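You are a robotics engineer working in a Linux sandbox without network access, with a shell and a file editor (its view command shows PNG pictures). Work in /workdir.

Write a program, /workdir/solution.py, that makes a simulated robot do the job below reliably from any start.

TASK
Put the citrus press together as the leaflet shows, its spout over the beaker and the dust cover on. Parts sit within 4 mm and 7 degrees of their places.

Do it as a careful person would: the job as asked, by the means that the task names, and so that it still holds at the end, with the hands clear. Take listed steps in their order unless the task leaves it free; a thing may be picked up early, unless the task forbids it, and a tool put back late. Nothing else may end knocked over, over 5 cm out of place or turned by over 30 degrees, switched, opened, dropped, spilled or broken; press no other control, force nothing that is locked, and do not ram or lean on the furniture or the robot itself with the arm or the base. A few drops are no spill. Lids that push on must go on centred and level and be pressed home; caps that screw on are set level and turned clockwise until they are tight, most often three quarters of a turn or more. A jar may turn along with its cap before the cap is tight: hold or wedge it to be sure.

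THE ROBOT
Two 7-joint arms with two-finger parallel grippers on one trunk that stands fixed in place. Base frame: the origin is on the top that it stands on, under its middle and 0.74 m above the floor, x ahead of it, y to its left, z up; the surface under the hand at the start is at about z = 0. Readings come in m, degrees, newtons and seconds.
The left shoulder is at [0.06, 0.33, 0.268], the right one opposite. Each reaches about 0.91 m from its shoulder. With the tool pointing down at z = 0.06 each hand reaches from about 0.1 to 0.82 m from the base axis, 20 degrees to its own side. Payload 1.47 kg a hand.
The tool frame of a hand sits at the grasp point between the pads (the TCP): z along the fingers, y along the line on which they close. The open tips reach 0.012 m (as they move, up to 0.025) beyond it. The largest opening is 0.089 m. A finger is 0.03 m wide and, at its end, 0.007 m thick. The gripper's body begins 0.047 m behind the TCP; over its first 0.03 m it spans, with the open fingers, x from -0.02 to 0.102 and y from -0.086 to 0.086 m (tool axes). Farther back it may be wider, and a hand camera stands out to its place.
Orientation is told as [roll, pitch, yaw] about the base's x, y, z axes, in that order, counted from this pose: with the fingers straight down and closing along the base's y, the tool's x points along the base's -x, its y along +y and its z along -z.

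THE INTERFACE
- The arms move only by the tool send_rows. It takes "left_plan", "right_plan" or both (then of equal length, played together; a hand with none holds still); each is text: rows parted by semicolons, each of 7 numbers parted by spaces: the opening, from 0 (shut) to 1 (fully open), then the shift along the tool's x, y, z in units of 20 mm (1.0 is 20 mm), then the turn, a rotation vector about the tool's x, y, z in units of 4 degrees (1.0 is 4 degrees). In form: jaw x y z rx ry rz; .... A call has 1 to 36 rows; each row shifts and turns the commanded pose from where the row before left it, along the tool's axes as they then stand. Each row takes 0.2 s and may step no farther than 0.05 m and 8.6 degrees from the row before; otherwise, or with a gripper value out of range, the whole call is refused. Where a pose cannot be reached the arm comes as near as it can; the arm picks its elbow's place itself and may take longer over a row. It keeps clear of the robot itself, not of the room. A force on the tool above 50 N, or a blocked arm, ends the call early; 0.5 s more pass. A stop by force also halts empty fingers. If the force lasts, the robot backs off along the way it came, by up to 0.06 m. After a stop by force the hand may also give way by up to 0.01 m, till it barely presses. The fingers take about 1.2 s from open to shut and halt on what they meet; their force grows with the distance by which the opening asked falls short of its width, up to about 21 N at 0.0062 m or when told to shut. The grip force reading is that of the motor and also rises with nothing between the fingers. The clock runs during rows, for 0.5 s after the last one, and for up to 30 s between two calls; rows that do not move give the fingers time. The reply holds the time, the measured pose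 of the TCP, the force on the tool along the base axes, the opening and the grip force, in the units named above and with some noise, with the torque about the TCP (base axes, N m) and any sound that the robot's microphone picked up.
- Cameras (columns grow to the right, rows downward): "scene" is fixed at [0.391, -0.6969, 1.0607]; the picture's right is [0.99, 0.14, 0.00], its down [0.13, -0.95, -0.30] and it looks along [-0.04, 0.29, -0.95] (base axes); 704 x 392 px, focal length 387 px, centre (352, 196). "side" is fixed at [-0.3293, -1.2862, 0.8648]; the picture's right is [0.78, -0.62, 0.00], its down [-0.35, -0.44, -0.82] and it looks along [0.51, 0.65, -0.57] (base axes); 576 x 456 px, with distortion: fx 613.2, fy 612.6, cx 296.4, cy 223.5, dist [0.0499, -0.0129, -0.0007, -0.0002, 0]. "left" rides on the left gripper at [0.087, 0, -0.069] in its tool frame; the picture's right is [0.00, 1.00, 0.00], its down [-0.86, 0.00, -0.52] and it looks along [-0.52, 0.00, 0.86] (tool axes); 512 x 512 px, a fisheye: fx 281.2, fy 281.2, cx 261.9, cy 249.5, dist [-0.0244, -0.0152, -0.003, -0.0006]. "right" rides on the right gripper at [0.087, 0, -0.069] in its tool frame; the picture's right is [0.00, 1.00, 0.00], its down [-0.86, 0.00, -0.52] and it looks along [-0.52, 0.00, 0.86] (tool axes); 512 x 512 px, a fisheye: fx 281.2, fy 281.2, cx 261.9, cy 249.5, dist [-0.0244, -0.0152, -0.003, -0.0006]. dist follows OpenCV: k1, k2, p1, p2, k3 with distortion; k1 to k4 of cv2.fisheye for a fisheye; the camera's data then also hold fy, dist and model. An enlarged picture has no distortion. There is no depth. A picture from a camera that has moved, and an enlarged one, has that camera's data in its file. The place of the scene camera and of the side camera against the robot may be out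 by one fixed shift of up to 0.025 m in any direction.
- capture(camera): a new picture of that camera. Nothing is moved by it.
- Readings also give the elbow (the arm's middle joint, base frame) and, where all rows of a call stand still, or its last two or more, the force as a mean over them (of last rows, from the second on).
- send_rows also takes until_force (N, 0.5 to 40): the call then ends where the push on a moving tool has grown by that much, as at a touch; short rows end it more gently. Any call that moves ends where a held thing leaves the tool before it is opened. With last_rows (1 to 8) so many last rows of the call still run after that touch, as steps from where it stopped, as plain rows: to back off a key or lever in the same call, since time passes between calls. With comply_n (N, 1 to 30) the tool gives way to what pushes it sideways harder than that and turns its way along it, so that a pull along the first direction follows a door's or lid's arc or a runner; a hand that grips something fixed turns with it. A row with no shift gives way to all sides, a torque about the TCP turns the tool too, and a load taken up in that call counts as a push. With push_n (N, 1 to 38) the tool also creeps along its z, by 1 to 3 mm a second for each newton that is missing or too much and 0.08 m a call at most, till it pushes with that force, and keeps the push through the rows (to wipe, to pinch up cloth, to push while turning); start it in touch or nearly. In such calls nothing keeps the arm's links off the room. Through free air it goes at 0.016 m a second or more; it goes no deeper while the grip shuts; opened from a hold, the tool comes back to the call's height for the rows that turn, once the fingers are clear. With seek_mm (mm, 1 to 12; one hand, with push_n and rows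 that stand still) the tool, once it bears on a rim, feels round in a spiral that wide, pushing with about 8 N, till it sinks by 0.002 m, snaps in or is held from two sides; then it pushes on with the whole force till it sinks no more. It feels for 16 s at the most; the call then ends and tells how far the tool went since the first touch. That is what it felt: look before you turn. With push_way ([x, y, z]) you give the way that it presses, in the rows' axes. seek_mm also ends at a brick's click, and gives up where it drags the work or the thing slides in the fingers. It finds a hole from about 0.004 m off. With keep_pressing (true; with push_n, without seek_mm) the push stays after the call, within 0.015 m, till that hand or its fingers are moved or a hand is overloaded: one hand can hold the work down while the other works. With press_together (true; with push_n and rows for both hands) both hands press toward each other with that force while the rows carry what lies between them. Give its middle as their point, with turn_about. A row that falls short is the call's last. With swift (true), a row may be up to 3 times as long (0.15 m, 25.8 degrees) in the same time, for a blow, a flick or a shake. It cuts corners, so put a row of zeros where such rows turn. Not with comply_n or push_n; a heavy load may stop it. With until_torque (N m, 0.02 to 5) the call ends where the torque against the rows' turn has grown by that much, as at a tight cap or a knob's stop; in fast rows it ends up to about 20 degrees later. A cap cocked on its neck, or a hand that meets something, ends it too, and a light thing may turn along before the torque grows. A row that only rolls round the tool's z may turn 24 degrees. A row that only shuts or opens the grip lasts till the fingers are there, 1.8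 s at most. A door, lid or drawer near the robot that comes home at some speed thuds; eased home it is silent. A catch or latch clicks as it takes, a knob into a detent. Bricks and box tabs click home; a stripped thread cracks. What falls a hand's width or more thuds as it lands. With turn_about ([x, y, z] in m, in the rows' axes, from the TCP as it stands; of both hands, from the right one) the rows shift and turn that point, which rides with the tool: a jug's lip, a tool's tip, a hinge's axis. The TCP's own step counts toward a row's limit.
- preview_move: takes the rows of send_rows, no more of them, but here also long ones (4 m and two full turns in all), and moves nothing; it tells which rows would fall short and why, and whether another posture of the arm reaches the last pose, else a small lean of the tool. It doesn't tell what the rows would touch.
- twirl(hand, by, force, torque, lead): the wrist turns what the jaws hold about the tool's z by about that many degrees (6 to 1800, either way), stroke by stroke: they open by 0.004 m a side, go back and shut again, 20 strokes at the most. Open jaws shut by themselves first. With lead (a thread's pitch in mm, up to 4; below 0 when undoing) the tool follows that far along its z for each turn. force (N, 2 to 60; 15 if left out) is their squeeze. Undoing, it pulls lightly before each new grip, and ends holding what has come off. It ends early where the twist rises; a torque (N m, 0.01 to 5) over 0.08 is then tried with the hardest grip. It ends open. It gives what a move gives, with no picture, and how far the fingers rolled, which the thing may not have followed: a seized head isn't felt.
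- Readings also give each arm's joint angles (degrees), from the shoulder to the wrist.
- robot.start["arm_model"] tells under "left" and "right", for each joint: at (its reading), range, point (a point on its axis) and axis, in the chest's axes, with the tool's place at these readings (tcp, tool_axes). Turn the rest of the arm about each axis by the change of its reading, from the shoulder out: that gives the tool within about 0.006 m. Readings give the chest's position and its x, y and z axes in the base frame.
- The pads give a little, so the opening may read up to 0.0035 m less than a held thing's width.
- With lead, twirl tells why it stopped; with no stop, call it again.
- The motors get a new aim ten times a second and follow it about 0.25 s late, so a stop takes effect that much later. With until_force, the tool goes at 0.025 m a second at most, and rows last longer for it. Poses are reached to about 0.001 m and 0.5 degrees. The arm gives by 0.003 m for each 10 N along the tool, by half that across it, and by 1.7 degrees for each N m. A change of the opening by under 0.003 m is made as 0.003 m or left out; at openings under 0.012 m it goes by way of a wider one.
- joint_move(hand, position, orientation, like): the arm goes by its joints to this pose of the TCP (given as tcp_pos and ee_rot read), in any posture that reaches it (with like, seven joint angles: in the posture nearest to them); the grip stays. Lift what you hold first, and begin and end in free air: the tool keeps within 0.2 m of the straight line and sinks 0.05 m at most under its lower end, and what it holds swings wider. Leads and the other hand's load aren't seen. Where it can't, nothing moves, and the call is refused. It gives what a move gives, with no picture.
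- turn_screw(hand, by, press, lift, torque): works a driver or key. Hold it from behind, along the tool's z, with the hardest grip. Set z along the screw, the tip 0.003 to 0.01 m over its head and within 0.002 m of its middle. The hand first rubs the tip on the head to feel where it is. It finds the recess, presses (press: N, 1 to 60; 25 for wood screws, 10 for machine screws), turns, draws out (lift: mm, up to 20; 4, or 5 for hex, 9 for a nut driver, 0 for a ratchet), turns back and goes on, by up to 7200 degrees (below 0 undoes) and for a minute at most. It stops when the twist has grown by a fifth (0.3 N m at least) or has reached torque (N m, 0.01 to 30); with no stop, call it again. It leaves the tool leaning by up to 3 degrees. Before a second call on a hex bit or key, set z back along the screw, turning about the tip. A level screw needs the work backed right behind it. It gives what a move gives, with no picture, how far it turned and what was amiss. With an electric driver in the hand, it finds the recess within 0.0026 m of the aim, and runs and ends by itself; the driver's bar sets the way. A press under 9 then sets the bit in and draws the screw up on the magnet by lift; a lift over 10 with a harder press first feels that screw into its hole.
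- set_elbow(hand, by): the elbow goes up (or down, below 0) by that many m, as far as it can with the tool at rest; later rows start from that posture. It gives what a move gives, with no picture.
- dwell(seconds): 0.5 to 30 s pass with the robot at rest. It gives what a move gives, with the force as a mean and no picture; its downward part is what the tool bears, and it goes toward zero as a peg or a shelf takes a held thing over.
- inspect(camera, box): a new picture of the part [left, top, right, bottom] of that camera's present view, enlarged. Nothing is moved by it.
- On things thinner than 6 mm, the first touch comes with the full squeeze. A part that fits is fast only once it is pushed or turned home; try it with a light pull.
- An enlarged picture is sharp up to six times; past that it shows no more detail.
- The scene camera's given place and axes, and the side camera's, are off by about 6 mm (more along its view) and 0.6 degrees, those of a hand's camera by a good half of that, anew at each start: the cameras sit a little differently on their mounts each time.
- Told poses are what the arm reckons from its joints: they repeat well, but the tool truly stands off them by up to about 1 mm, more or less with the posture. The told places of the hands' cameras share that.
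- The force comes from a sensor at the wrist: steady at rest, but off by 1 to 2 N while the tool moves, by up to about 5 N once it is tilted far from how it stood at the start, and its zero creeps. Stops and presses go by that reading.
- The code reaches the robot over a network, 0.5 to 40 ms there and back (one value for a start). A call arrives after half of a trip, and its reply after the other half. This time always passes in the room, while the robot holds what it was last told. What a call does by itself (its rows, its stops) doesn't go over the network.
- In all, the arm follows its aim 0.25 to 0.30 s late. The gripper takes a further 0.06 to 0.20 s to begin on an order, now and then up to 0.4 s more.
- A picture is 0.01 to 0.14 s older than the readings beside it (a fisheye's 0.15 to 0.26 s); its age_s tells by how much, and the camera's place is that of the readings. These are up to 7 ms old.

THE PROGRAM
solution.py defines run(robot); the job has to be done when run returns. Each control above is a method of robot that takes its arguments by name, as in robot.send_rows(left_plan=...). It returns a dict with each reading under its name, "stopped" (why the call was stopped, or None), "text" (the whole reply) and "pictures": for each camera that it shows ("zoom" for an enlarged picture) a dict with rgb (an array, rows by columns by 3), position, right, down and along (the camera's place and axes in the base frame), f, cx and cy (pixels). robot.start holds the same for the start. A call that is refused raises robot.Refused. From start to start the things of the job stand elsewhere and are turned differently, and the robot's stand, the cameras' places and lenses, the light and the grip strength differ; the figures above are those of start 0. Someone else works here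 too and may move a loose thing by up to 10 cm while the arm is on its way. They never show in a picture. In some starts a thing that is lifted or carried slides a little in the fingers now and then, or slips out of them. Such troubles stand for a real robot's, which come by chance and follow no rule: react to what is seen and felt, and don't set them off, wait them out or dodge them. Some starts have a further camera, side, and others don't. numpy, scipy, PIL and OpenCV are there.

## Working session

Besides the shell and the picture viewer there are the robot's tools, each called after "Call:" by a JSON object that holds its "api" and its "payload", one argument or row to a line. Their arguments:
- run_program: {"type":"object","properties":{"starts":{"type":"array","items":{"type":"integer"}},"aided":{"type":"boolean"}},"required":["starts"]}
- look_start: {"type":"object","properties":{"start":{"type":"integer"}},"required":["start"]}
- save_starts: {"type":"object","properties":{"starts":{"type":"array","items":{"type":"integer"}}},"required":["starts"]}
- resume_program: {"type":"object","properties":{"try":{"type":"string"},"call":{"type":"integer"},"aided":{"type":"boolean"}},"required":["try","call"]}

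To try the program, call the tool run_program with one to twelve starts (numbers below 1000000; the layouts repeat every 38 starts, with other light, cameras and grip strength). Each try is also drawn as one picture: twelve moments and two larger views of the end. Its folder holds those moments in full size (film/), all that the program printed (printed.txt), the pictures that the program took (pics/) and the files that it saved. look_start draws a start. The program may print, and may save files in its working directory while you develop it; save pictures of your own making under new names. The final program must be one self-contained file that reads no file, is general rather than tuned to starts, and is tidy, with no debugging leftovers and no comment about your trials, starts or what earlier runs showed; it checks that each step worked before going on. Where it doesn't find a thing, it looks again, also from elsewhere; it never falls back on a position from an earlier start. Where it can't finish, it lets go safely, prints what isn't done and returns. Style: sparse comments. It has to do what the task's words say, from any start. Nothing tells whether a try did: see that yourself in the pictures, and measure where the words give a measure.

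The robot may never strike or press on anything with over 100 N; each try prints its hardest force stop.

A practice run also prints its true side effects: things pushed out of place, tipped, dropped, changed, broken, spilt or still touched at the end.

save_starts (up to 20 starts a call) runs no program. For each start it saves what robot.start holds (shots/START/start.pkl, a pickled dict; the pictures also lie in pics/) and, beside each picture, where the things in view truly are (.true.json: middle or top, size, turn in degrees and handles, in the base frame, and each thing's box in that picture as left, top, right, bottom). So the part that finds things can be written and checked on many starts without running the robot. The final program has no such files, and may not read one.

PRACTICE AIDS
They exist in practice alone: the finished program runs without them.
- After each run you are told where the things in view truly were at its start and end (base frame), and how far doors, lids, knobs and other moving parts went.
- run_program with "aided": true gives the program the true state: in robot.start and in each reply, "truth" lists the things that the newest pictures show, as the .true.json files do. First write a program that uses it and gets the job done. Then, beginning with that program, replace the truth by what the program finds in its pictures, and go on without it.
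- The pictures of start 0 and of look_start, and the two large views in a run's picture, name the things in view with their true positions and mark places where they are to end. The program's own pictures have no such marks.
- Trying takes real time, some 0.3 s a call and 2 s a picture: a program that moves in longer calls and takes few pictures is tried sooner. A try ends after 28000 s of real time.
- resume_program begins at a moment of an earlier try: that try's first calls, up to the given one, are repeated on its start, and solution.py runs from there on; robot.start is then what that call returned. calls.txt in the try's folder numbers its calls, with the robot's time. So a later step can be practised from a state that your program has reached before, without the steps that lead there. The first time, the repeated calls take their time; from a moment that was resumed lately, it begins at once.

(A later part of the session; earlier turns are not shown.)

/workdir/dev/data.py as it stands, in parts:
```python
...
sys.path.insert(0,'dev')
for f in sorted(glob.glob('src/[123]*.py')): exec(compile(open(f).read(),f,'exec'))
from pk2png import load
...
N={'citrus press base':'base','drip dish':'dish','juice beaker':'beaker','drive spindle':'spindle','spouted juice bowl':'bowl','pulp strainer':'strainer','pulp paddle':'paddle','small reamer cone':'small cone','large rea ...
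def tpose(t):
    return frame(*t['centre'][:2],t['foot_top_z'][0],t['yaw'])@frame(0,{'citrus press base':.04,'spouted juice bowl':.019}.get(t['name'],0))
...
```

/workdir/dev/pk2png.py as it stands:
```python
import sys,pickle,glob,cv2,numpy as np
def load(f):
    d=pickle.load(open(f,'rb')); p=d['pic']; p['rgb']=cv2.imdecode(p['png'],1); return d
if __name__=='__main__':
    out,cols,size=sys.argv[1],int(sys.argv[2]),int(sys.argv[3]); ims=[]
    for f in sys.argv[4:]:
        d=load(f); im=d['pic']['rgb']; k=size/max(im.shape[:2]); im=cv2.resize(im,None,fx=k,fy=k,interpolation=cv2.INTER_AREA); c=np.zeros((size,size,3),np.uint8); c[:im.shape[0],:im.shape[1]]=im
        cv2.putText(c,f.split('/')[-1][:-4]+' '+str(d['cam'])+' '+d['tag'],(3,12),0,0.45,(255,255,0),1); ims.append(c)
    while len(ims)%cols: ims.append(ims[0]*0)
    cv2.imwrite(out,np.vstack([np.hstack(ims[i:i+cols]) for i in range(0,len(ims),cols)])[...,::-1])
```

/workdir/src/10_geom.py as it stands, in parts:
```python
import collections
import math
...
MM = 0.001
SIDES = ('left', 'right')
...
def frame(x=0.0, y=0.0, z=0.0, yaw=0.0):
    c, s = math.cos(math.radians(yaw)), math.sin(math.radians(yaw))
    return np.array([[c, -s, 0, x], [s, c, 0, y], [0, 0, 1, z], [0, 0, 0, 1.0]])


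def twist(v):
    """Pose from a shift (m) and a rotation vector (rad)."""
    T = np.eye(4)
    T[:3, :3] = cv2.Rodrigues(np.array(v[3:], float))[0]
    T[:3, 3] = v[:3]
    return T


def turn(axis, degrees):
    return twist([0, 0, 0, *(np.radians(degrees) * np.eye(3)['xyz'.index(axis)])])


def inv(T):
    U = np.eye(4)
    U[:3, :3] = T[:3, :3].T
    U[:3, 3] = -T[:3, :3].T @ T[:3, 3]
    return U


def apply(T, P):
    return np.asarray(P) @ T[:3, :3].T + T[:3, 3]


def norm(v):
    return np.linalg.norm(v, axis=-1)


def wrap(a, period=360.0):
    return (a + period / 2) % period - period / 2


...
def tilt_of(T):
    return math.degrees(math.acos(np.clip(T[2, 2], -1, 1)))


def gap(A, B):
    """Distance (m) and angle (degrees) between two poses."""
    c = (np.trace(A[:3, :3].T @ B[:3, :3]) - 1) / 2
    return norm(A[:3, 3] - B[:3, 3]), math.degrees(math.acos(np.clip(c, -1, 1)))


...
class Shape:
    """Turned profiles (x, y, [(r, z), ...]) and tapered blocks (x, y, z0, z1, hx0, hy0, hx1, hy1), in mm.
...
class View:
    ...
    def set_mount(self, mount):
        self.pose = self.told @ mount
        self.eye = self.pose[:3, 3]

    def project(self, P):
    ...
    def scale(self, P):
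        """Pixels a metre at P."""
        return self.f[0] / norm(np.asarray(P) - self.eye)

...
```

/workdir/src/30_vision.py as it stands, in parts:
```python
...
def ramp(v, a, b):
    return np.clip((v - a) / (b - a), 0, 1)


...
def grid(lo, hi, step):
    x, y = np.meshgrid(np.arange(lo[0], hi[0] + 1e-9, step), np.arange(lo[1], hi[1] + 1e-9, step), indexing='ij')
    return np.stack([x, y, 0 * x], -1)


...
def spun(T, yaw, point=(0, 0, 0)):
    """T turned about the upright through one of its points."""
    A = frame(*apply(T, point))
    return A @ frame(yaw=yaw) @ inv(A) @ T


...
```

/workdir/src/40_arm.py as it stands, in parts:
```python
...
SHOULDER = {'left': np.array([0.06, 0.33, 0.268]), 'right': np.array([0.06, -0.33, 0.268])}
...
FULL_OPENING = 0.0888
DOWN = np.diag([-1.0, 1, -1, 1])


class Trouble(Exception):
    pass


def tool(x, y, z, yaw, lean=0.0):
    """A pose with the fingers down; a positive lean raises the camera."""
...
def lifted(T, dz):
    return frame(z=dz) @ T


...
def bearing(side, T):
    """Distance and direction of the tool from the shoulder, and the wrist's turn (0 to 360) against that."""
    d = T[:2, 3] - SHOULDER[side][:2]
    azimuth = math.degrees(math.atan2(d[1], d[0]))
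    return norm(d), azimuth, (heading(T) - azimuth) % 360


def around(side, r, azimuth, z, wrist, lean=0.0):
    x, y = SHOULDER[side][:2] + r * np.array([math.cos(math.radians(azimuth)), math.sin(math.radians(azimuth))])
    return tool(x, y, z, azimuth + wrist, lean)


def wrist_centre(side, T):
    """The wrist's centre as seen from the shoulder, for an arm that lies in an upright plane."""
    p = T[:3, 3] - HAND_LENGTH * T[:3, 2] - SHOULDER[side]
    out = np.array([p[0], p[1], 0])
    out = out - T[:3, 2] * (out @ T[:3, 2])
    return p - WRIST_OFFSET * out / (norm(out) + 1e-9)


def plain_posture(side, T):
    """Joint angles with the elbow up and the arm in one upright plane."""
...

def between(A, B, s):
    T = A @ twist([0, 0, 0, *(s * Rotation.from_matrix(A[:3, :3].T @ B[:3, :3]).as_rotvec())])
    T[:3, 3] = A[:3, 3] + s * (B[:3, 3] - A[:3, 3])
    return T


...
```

```bash
cd /workdir && cat > src/20_parts.py <<'E'


# ---------------------------------------------------------------- the kit (mm)

def solid(*profile):
    return 0, 0, [(0, 0), *profile]


SHAPES = {
    'base': Shape(
        [solid((62, 0), (62, 10), (61, 10), (61, 91), (61.1, 91), (61.1, 95), (30, 95), (30, 101), (28, 103), (0, 103)),
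         (0, -102, [(0, 0), (40, 0), (40, 12), (37, 12), (35.8, 10), (35.8, 5), (0, 5)])],
        [(0, 0, 103, 111.5, 4, 4), (0, 0, 111.5, 113, 4, 4, 2.5, 2.5), (14.2, -55.7, 95, 102, 3, 3),
         (-14.2, -55.7, 95, 102, 3, 3)]),
    'dish': Shape([solid((35, 0), (35, 19), (31, 19), (31, 4), (0, 4))]),
    'beaker': Shape([solid((28, 0), (28.6, 64.5), (27.1, 66), (25.4, 66), (25, 4), (0, 4))]),
    'spindle': Shape([solid((9, 0), (9, 30), (8, 31), (0, 31))],
                     [(0, 0, 31, 51.5, 5, 5), (0, 0, 51.5, 53, 5, 5, 3.5, 3.5)], step=1.5),
    'bowl': Shape([(0, 0, [(10, 9), (62, 9), (62, 45), (58, 45), (58, 13), (14.5, 13), (14.5, 31), (10, 31), (10, 9)])],
                  [(0, -80.5, 3, 6, 9.9, 19.5), (8.4, -80.5, 6, 16.5, 1.5, 19.5), (-8.4, -80.5, 6, 16.5, 1.5, 19.5)]),
    'strainer': Shape([(0, 0, [(10.3, 0), (56, 0), (56, 28.5), (54.7, 30), (52, 30), (52, 4), (10.3, 4), (10.3, 0)])]),
    'paddle': Shape([solid((13, 0), (13, 12), (0, 12))], [(0, 0, 0.5, 11.4, 46, 2)], [(0, 0, 12, 12, 5.4, 5.4)], 1.8),
    'small cone': Shape([solid((24, 0), (24, 3), (20, 3), (20, 13), (17.6, 20), (11.5, 30), (2, 38), (0, 38))]),
    'large cone': Shape([solid((28.5, 0), (28.5, 13), (24.4, 24), (16.5, 36), (1, 48), (0, 48))]),
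    'cover': Shape([solid((61.5, 0), (61.5, 42), (43, 65), (11, 65), (11, 70), (12.8, 70), (12.8, 85), (11.8, 86),
                          (0, 86))]),
}
PAINTED = {**SHAPES, 'cover': Shape([(0, 0, [(0, 70), (12.8, 70), (12.8, 86), (0, 86)])]),
           'base': Shape([solid((61, 0), (61, 95), (0, 95))])}
LEAFLET = Shape(blocks=[(0, 0, 0, 297, 210, 1)], step=10)

# colour, the radius of its patch, how far the patch's middle may lie off, turns to try
Part = collections.namedtuple('Part', 'colour blob slack yaws')
PARTS = {
    'base': Part('dark', 60, 35, range(0, 360, 12)),
    'dish': Part('green', 35, 14, [0]),
    'beaker': Part('blue', 32, 14, [0]),
    'spindle': Part('dark', 10, 12, range(0, 90, 15)),
    'bowl': Part('cream', 60, 30, range(0, 360, 12)),
    'strainer': Part('metal', 50, 30, [0]),
    'paddle': Part('green', 14, 12, range(0, 180, 10)),
    'small cone': Part('yellow', 22, 10, [0]),
    'large cone': Part('orange', 28, 10, [0]),
    'cover': Part('dark', 14, 10, [0]),
}

# In the leaflet's order: y and z of the seat on the base, the height where the part first meets it, its symmetry.
Seat = collections.namedtuple('Seat', 'y z entry period')
SEATS = {
    'dish': Seat(-102, 5, 12, 15),
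    'beaker': Seat(-102, 9, 24, 15),
    'spindle': Seat(0, 103, 113, 90),
    'bowl': Seat(0, 95, 156, 360),
    'strainer': Seat(0, 126, 156, 15),
    'paddle': Seat(0, 134, 156, 180),
    'small cone': Seat(0, 146, 156, 15),
    'large cone': Seat(0, 149, 184, 15),
    'cover': Seat(0, 140, 197, 15),
}

# the pinch's distance from the axis, its width, the lowest place for the fingertips, the hand's turns
Pinch = collections.namedtuple('Pinch', 'y width floor yaws')
ANY_WAY = range(0, 360, 15)
PINCHES = {
    'dish': [Pinch(31.1, 7.9, 9.5, ANY_WAY), Pinch(-31.1, 7.9, 9.5, ANY_WAY), Pinch(0, 70, 9.5, ANY_WAY)],
    'beaker': [Pinch(0, 57, 42, ANY_WAY)],
    'spindle': [Pinch(0, 10, 33.5, range(0, 360, 90))],
    'bowl': [Pinch(0, 29, 16, ANY_WAY)],
    'strainer': [Pinch(52.9, 6.2, 16.5, ANY_WAY), Pinch(-52.9, 6.2, 16.5, ANY_WAY)],
    'paddle': [Pinch(0, 26, 2, (0, 15, 165, 180, 195, 345))],
    'small cone': [Pinch(0, 40, 4.5, ANY_WAY)],
    'large cone': [Pinch(0, 57, 2, ANY_WAY)],
    'cover': [Pinch(0, 25.6, 69, ANY_WAY)],
}

# upright posts (x, y, radius, top) that cover the parts that one post fits badly
POSTS = {
    'base': [(0, 0, 62, 103), (0, 0, 7, 113), (0, -102, 40, 12)],
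    'bowl': [(0, 0, 62, 45), (0, -72, 12, 17), (0, -91, 13, 17)],
    'paddle': [(0, 0, 13, 12)] + [(x, 0, 6, 12) for x in (-41, -30, -19, 19, 30, 41)],
    'cover': [(0, 0, 62, 52), (0, 0, 52, 65), (0, 0, 13, 86)],
}


def seat_of(name):
    return frame(0, SEATS[name].y * MM, SEATS[name].z * MM)


# ---------------------------------------------------------------- the gripper

def tip_reach(width):
    """How far the fingertips stand beyond the tool point."""
    return math.sqrt(0.055 ** 2 - (width / 2 - 0.0085) ** 2) - 0.03


def knuckle(width):
    return [np.interp(width, [0, 0.036, 0.062, 0.089], v) for v in ([49, 64, 73, 84], [-38, -45, -53, -63])]


def gripper_shape(width):
    h, tip, (ky, kz) = width / 2 / MM, tip_reach(width) / MM, knuckle(width)
    blocks = [(0, 0, -200, -47, 34, 50, 22, 50)]
    for s in (-1, 1):
        blocks += [(0, s * (h + 3.5), tip - 9, tip + 1, 16, 4.5), (0, s * (h + 6), tip - 40, tip - 9, 16, 7),
                   (0, s * (h + 7), -50, tip - 34, 20, 24, 19, 12), (0, s * (ky - 18), kz - 10, kz + 14, 16, 22)]
    return Shape(blocks=blocks, step=100)


def gripper_balls(width):
    """Spheres (x, y, z, radius) that cover the hand; the first 12 are the fingers."""
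    h, tip, (ky, kz) = width / 2 / MM, tip_reach(width) / MM, knuckle(width)
    balls = [(x, s * (h + r), tip - z, r) for s in (-1, 1) for x in (-11, 11) for r, z in ((4, 4), (6, 15), (7, 30))]
    balls += [(0, s * (h + 7 + f * (ky - h - 17)), tip - 40 + f * (kz - tip + 40), 17) for s in (-1, 1) for f in (0, 0.5, 1)]
    balls += [(0, y, z, r) for y in (-27, 0, 27) for z, r in ((-69, 26), (-95, 30), (-120, 33))]
    balls += [(0, 0, z, 50) for z in (-160, -200, -240, -280)]
    balls += [(87, 0, -75, 21), (60, 0, -97, 13), (-45, 0, -88, 22), (-45, 0, -108, 22)]
    return np.array(balls) * MM
E
python - <<'E'
s=open('/workdir/src/40_arm.py').read()
a=s.index('def between')
s=s[:a]+'''def strain(side, T):
    """0 for a pose that comes easily to the arm, more towards its limits, infinite beyond them."""
    w = wrist_centre(side, T)
    twisted = max(abs(bearing(side, T)[2] - 180), abs(plain_posture(side, T)[6]))
    if not 0.15 < norm(w) < 0.638 or twisted > 155 or norm(w[:2]) < 0.07:
        return math.inf
    return ramp(norm(w), 0.21, 0.15) + ramp(norm(w), 0.57, 0.64) + ramp(twisted, 100, 160) + twisted / 1000


def between(A, B, s):
    T = A @ twist([0, 0, 0, *(s * Rotation.from_matrix(A[:3, :3].T @ B[:3, :3]).as_rotvec())])
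    T[:3, 3] = A[:3, 3] + s * (B[:3, 3] - A[:3, 3])
    return T


def sweep(side, A, B):
    """Poses after A up to B that go round the shoulder and keep the wrist within its range."""
    ends = [np.array([*bearing(side, T)[:2], T[2, 3], bearing(side, T)[2]]) for T in (A, B)]
    leans = [inv(around(side, *e)) @ T for e, T in zip(ends, (A, B))]
    d = ends[1] - ends[0]
    n = int(max(gap(A, B)[0] / 0.028, abs(d[1] + d[3]) / 7.5, abs(d[3]) / 12, gap(*leans)[1] / 5)) + 1
    return [around(side, *(ends[0] + d * i / n)) @ between(*leans, i / n) for i in range(1, n + 1)]


def drawn_in(side, T):
    """The same pose at an easy distance from the shoulder."""
    r, azimuth, _ = bearing(side, T)
    return frame(*apply(frame(yaw=azimuth), [np.clip(r, 0.26, 0.54) - r, 0, 0])) @ T


class Arm:
    def __init__(self, robot, side):
        self.robot, self.side = robot, side
        self.reading = robot.start
        self.opening = FULL_OPENING
        self.mount, self.calibrated, self.parked = np.eye(4), False, False
        self.lens = robot.start['pictures'][side]
        self.camera = inv(self.pose) @ View(self.lens).told

    def read(self, name):
        return np.array(self.reading[self.side + '_' + name], float)

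    @property
    def pose(self):
        T = frame(*self.read('tcp_pos'))
        T[:3, :3] = Rotation.from_euler('xyz', self.read('ee_rot'), degrees=True).as_matrix() @ DOWN[:3, :3]
        return T

    @property
    def width(self):
        return float(np.clip(self.read('gripper_width'), 0, FULL_OPENING))

    def rows(self, poses, step, spin):
        rows, T = [], self.pose
        for goal in poses:
            d, a = gap(T, goal)
            n = max(1, math.ceil(d / step), math.ceil(a / spin))
            line = [between(T, goal, i / n) for i in range(n + 1)]
            for A, B in zip(line, line[1:]):
                D = inv(A) @ B
                rows.append([*(D[:3, 3] / 0.02), *(Rotation.from_matrix(D[:3, :3]).as_rotvec(degrees=True) / 4)])
            T = goal
        return rows

    def plan(self, rows):
        jaw = min(1.0, self.opening / FULL_OPENING)
        return {self.side + '_plan': '; '.join(' '.join('%.4f' % v for v in (jaw, *row)) for row in rows)}

    def send(self, rows, **options):
        for i in range(0, len(rows), 36):
            self.reading = self.robot.send_rows(**self.plan(rows[i:i + 36]), **options)
            if self.reading['stopped']:
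                break
        return self.reading['stopped']

    def move(self, poses, step=0.032, spin=8.0):
        return self.send(self.rows(poses, step, spin) + [STILL] * 2)

    def feel(self, T, force, step=0.005, **options):
        """Go slowly towards T and stop at a touch."""
        return self.send(self.rows([T], step, 2.0), until_force=force, **options)

    def can_follow(self, poses):
        poses = poses[::-1][::len(poses) // 30 + 1][::-1]
        try:
            return 'every row is in reach' in self.robot.preview_move(**self.plan(self.rows(poses, 10, 100)))['text']
        except self.robot.Refused:
            return False

    def swing(self, T):
        """Go to T by the joints, into the plain posture."""
        angles = Rotation.from_matrix(T[:3, :3] @ DOWN[:3, :3]).as_euler('xyz', degrees=True)
        try:
            self.reading = self.robot.joint_move(hand=self.side, position=[float(v) for v in T[:3, 3]],
                                                 orientation=[float(v) for v in angles],
                                                 like=plain_posture(self.side, T))
        except self.robot.Refused:
            return False
        self.parked = False
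        self.send([STILL] * 2)
        return gap(self.pose, T)[0] < 0.01

    def set_opening(self, opening):
        self.opening = min(opening, FULL_OPENING)
        return self.send([STILL] * 2)

    def view(self, picture):
        return View(picture, self.mount, [(gripper_shape(self.width), self.pose)], self.side)

    def picture(self):
        return self.view(self.robot.capture(camera=self.side)['pictures'][self.side])

    def close_up(self, points, margin=0.012):
        """An enlarged picture that holds the given points."""
        eye = View(self.lens)
        eye.told = self.pose @ self.camera
        eye.set_mount(self.mount)
        uv = eye.project(points)
        middle = (uv.min(0) + uv.max(0)) / 2
        half = np.ptp(uv, axis=0).max() / 2 + margin * eye.scale(np.mean(points, 0))
        half = np.clip(half, eye.w / 12, eye.w / 3)
        middle = np.clip(middle, half, np.array([eye.w, eye.h]) - half)
        box = [int(round(v)) for v in (*(middle - half), *(middle + half))]
        return self.view(self.robot.inspect(camera=self.side, box=box)['pictures']['zoom'])
'''
s=s.replace('''class Trouble(Exception):
    pass


''','').replace("DOWN = np.diag([-1.0, 1, -1, 1])\n","DOWN = np.diag([-1.0, 1, -1, 1])\nSTILL = [0.0] * 6\n")
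open('/workdir/src/40_arm.py','w').write(s)
E
cat > src/45_plan.py <<'E'


# ---------------------------------------------------------------- planning

ROBOT_POSTS = np.array([(0, 0, 0.05, 2), *((*SHOULDER[s][:2], r, top) for s in SIDES for r, top in ((0.064, 0.015), (0.048, 2)))])
FAR_LIMIT = 0.725
CRUISE = 0.11
LEANS = (0, -12, 12, -24, 24, -35, 35)
Grip = collections.namedtuple('Grip', 'side tool width lean')


def grip_pose(pinch, yaw, lean):
    """The tool in the part's frame, with the pads' lowest corner at the pinch's floor."""
    R, tip = DOWN @ turn('y', lean), tip_reach(pinch.width * MM)
    side = -1 if lean > 0 else 1
    corner = apply(R, [side * 0.015, 0, tip])
    beside = 15 * math.cos(math.radians(lean)) if pinch.y else max(15 - 0.45 * abs(lean), 2)
    return frame(yaw=yaw) @ frame(*(np.array([-side * beside, pinch.y, pinch.floor]) * MM - corner)) @ R


def approach_opening(width):
    return min(FULL_OPENING, width + 0.016)


def load_balls(name, hold):
    P = SHAPES[name].points[::len(SHAPES[name].points) // 50 + 1]
    P = apply(hold, np.vstack([P, P[::2] * (0.5, 0.5, 1)]))
    return np.column_stack([P, np.full(len(P), 2 * MM)])


def post_distance(W, posts):
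    if not len(posts):
        return np.full(W.shape[:-1], 1.0)
    out = np.hypot(W[..., 0, None] - posts[:, 0], W[..., 1, None] - posts[:, 1]) - posts[:, 2]
    up = W[..., 2, None] - posts[:, 3]
    return np.where((out > 0) & (up > 0), np.hypot(out, up), np.maximum(out, up)).min(-1)


def carried(poses, balls):
    poses = np.array(poses)
    return np.einsum('nij,mj->nmi', poses[:, :3, :3], balls[:, :3]) + poses[:, None, :3, 3]


class Room:
    """What stands where: loose things in the robot's frame, fitted parts in that of the press's base."""

    def __init__(self):
        self.loose, self.fitted, self.easels, self.clutter = {}, {}, [], np.zeros((0, 2))
        self.span = (0.0, 0.0)

    def pose(self, name):
        return self.loose['base'] @ self.fitted[name] if name in self.fitted else self.loose[name]

    def seat(self, name):
        return self.loose['base'] @ seat_of(name)

    def press(self):
        return ['base', *self.fitted]

    def bodies(self, without=()):
        return [(SHAPES[n], self.pose(n)) for n in (*self.loose, *self.fitted) if n not in without]

    def posts(self, without=()):
        posts = [(*p, 0.007, 0.09) for p in self.clutter]
        for name in {*self.loose, *self.fitted} - {*without}:
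            T = self.pose(name)
            if name in POSTS and tilt_of(T) < 8:
                posts += [(*apply(T, [x * MM, y * MM, 0])[:2], r * MM, T[2, 3] + top * MM) for x, y, r, top in POSTS[name]]
            else:
                P, middle = apply(T, SHAPES[name].points), apply(T, SHAPES[name].middle)
                posts.append((*middle[:2], norm(P[:, :2] - middle[:2]).max(), P[:, 2].max()))
        return np.array(posts).reshape(-1, 4)

    def over_things(self, poses, balls, posts):
        """For each pose, the room between the balls and the posts or the easels."""
        W = carried(poses, balls)
        near = ((posts[:, :2] > W.min((0, 1))[:2] - 0.15) & (posts[:, :2] < W.max((0, 1))[:2] + 0.15)).all(1)
        d = post_distance(W, posts[near])
        for easel in self.easels:
            x, y, z = np.moveaxis(apply(inv(easel), W), -1, 0)
            out = np.stack([abs(x) - 0.215, np.maximum(z - 0.268, 0.5 * z - 0.866 * y - 0.006)], -1)
            d = np.minimum(d, np.where((out > 0).all(-1), norm(out), out.max(-1)))
        return (d - balls[:, 3]).min(1)

    def beside_walls(self, poses, balls):
        W = carried(poses, balls)
        return (np.minimum(post_distance(W, ROBOT_POSTS), FAR_LIMIT - W[..., 0]) - balls[:, 3]).min(1)

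    def costs(self, side, poses, opening, rise, without=()):
        """How awkward it is for the hand to come down to each pose from the given height above it."""
        cost = np.array([max(strain(side, T), strain(side, lifted(T, rise))) for T in poses])
        if np.isfinite(cost).any():
            balls, posts = gripper_balls(opening), self.posts(without)
            lowest = carried(poses, balls)[..., 2] - balls[:, 3]
            posts = posts[posts[:, 3] > lowest.min() - 2.5 * MM]
            room = np.minimum(self.over_things(poses, balls, posts), self.beside_walls(poses, balls))
            room = np.minimum(room, lowest[:, 12:].min(1))
            cost += np.where(room > 2 * MM, 2 * ramp(room, 0.025, 0) ** 2 + 0.3 * ramp(room, 0.06, 0), np.inf)
        return cost

    def seat_costs(self, side, name, poses, width):
        nest = [name, 'dish'] if SEATS[name].y else [name, *self.press()]
        rise = (SEATS[name].entry - SEATS[name].z) * MM + 0.025
        turns = (-50, 0, 50) if name == 'small cone' else (0,)
        return np.max([self.costs(side, [spun(T, a) for T in poses], width + 0.01, rise, nest) for a in turns], 0)

    def grips(self, name, start, end=None):
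        """Ways (cost, grip) to take the part at start and put it on its seat, or else at end, best first."""
        found, seat = [], self.seat(name) if end is None else end
        period = SEATS[name].period if end is None else 15
        for side, pinch, lean in itertools.product(SIDES, PINCHES[name], LEANS[:3] if end is None else LEANS):
            width, tools = pinch.width * MM, [grip_pose(pinch, yaw, lean) for yaw in ANY_WAY]
            opening = approach_opening(width)
            take = self.costs(side, [start @ G for G in tools], opening, CRUISE, [name])
            if np.isfinite(take).any():
                ends = [seat @ G for G in tools]
                put = self.seat_costs(side, name, ends, width) if end is None else self.costs(side, ends, opening, CRUISE, [name])
                for i in (yaw // 15 for yaw in pinch.yaws):
                    square = abs(wrap(15 * i, 180)) / 50 if name == 'paddle' else 0
                    cost = take[i] + put[i % (period // 15)::period // 15].min() + abs(lean) / 25 + square
                    if np.isfinite(cost):
                        found.append((cost + 0.5 * (pinch.width > 60), Grip(side, tools[i], width, lean)))
        return sorted(found, key=lambda f: f[0])

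    def free_spots(self, name):
        """Bare places on the table, the roomy ones near the press first."""
        G = grid((0.16, self.span[0]), (0.52, self.span[1]), 0.02).reshape(-1, 3)
        ball = np.array([[0, 0, 0, norm(SHAPES[name].points[:, :2]).max()]])
        poses = [frame(*p) for p in G]
        posts = self.posts([name]) + (0, 0, 0, 1)
        room = np.minimum(self.over_things(poses, ball, posts), self.beside_walls(poses, ball) - 0.12)
        cost = 3 * ramp(room, 0.06, 0.01) + 2 * norm(G - self.loose['base'][:3, 3])
        if name in self.loose:
            cost += 2 * norm(G - self.loose[name][:3, 3])
        spots = []
        for i in np.argsort(cost):
            if room[i] > 0.015 and all(norm(G[i] - T[:3, 3]) > 0.07 for T in spots):
                spots.append(poses[i])
        return spots

    def ways(self, name):
        """(cost, grip, spot): straight to the seat with no spot, or to a spot that is easier to go on from."""
        start = self.loose[name]
        ways = [(cost, grip, None) for cost, grip in self.grips(name, start)[:6]]
        if not ways or ways[0][0] > 2.5:
            for spot in self.free_spots(name)[:6]:
                onward = self.grips(name, spot)
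                if onward:
                    ways += [(cost + onward[0][0] + 1.5, grip, spot) for cost, grip in self.grips(name, start, spot)[:4]]
        return sorted(ways, key=lambda w: w[0])

    def route(self, side, A, B, balls, without=()):
        """Poses from A to B that rise first and pass over everything, or None."""
        far = gap(A, B)[0] > 0.08 or gap(A, B)[1] > 20
        stops = [A, drawn_in(side, A), drawn_in(side, B), B] if far else [A, B]
        poses = [A] + [T for a, b in zip(stops, stops[1:]) if max(gap(a, b)) > 1e-3 for T in sweep(side, a, b)]
        if self.beside_walls(poses, balls).min() < min(0, self.beside_walls([A], balls)[0] - MM):
            return None
        posts, low = self.posts(without), min(A[2, 3], B[2, 3])
        z = np.array([T[2, 3] for T in poses])
        need = np.maximum(z + CRUISE - (carried(poses, balls)[..., 2] - balls[:, 3]).min(1), low)
        for _ in range(40):
            tight = self.over_things([lifted(T, dz) for T, dz in zip(poses, need - z)], balls, posts) < 0.018
            need += 0.01 * tight
            if not tight.any():
                break
        need = np.maximum(need, z)
        need = np.minimum(np.maximum.accumulate(need), np.maximum.accumulate(need[::-1])[::-1])
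        steps = abs(np.subtract.outer(np.arange(len(z)), np.arange(len(z))))
        need = (need - 0.016 * np.maximum(steps - 1, 0)).max(1)
        poses = [lifted(T, dz) for T, dz in zip(poses, need - z)]
        return poses[:1] + poses + poses[-1:] + [B]
E
sed -i 's/^import collections$/import collections\nimport itertools/' src/10_geom.py
sed -i "s#src/\[123\]\*.py#src/[1234]*.py#" dev/data.py
cat > dev/t_plan.py <<'E'
exec(open('dev/data.py').read())
import json
def truth(s):
    T={}
    for f in glob.glob('shots/%d/pics/*.true.json'%s):
        for t in json.load(open(f))['things']: T[t['name']]=t
    return T
for s in map(int,sys.argv[1:]):
    tr=truth(s); R=Room(); R.loose={N[n]:tpose(t) for n,t in tr.items() if n in N}
    ys=[T[1,3] for T in R.loose.values()]; R.span=(min(ys),max(ys))
    t=tr.get('leaflet'); R.easels=[frame(*t['centre'][:2],0,t['yaw'])@frame(0,-.094) if t else frame(.532,-.607,0,-90)]
    out=[]; t0=time.time()
    for name in SEATS:
        o=name[:5]
        for k in range(2):
            W=R.ways(name)
            if not W: o+=' NONE!!'; break
            c,g,spot=W[0]; o+=' %s%s %.1f'%(g.side[0].upper(),'%+d'%g.lean if g.lean else '',c)
            if spot is None: break
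            o+='>(%.2f,%.2f)'%tuple(spot[:2,3]); R.loose[name]=spot
        del R.loose[name]; R.fitted[name]=seat_of(name); out.append(o)
    print(s,'%.0fs'%(time.time()-t0),' | '.join(out))
E
(python dev/t_plan.py 0 1 2 3 4 5 6 7 8 9 > tmp/o1 & python dev/t_plan.py 10 11 12 13 14 15 16 17 18 19 > tmp/o2; wait; cat tmp/o1 tmp/o2)
```

```text
0 2s dish L+12 1.1 | beake R 0.5 | spind R 0.3 | bowl R 0.2 | strai R 0.1 | paddl R-12 2.0 | small L-12 3.3>(0.32,-0.09) R 0.2 | large R 0.2 | cover R 0.1
1 1s dish R+12 0.8 | beake L 0.5 | spind L 0.1 | bowl L 0.1 | strai R 0.6 | paddl R 0.2 | small R 0.2 | large R 0.2 | cover L 0.0
2 2s dish L+12 2.5 | beake R-12 3.1>(0.30,0.02) L 1.1 | spind R 0.2 | bowl L 0.3 | strai R 0.1 | paddl L 0.3 | small L 0.4 | large L 0.4 | cover L 0.0
3 1s dish R+12 0.8 | beake R 0.4 | spind R 0.3 | bowl L 0.2 | strai R 0.1 | paddl L 0.2 | small L 0.2 | large L 0.2 | cover L 0.1
4 1s dish L-12 0.9 | beake R 0.4 | spind L 0.2 | bowl L 0.1 | strai R 0.1 | paddl L 0.2 | small R 0.4 | large L 0.2 | cover R 0.0
5 1s dish L-12 0.8 | beake R 0.3 | spind R 0.6 | bowl L 0.2 | strai L 0.2 | paddl R 0.2 | small L 0.2 | large L 0.2 | cover L 0.0
6 1s dish R-12 0.8 | beake R 0.3 | spind R 0.1 | bowl L 0.2 | strai R 0.2 | paddl R 0.2 | small L 0.2 | large R 0.2 | cover L 0.4
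7 1s dish R+12 0.9 | beake R 0.3 | spind L 0.1 | bowl L 0.2 | strai R 0.1 | paddl L 0.3 | small R 0.2 | large L 0.2 | cover L 0.0
8 1s dish R-12 0.8 | beake R 0.2 | spind R 0.1 | bowl L 0.2 | strai R 0.1 | paddl R 0.3 | small L 0.3 | large L 0.2 | cover L 0.0
9 1s dish R+12 0.8 | beake L 0.4 | spind R 0.3 | bowl L 0.2 | strai R 0.1 | paddl L 0.3 | small R 0.3 | large R 0.2 | cover L 0.1
10 1s dish R+12 0.8 | beake R 0.8 | spind L 0.2 | bowl L 0.2 | strai R 0.1 | paddl L-12 1.1 | small L 0.3 | large L 0.2 | cover R 0.0
11 2s dish R+12 0.8 | beake L 0.4 | spind L-12 2.8 | bowl L 0.2 | strai L 0.1 | paddl R 0.3 | small L 0.2 | large L 0.2 | cover R 0.0
12 1s dish R+12 0.8 | beake R 0.3 | spind R 0.1 | bowl L 0.2 | strai L 0.2 | paddl R 0.3 | small L 0.2 | large L 0.2 | cover L 0.0
13 1s dish R-12 0.8 | beake R 0.2 | spind L+12 1.6 | bowl R 0.1 | strai R 0.1 | paddl NONE!! | small R 0.2 | large R 0.2 | cover R-12 0.5
14 2s dish L+12 0.8 | beake R 0.4 | spind R 0.3 | bowl R 0.2 | strai R 0.1 | paddl R 0.5 | small L+12 2.6 | large R 0.2 | cover R 0.0
15 1s dish R-12 0.9 | beake L 0.3 | spind L 0.2 | bowl L 0.4 | strai R 0.1 | paddl L-12 1.4 | small R 1.0 | large L 0.3 | cover L 0.1
16 1s dish L+12 1.7 | beake R 0.6 | spind R 0.1 | bowl R 0.1 | strai R 0.2 | paddl R 0.3 | small R-12 1.5 | large R-12 0.6 | cover R 0.0
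17 1s dish R+12 0.8 | beake R 0.4 | spind L 0.1 | bowl L 0.1 | strai R 0.1 | paddl R 0.3 | small L 0.2 | large L 0.2 | cover R 0.0
18 1s dish R+12 0.8 | beake L 0.3 | spind R+12 1.4 | bowl L 0.2 | strai L 0.2 | paddl R 0.3 | small R 0.3 | large L 0.2 | cover L 0.1
19 1s dish L+12 0.8 | beake R 0.5 | spind L 0.3 | bowl L 0.3 | strai R 0.1 | paddl L 0.3 | small L 0.2 | large R 0.2 | cover R 0.0
```

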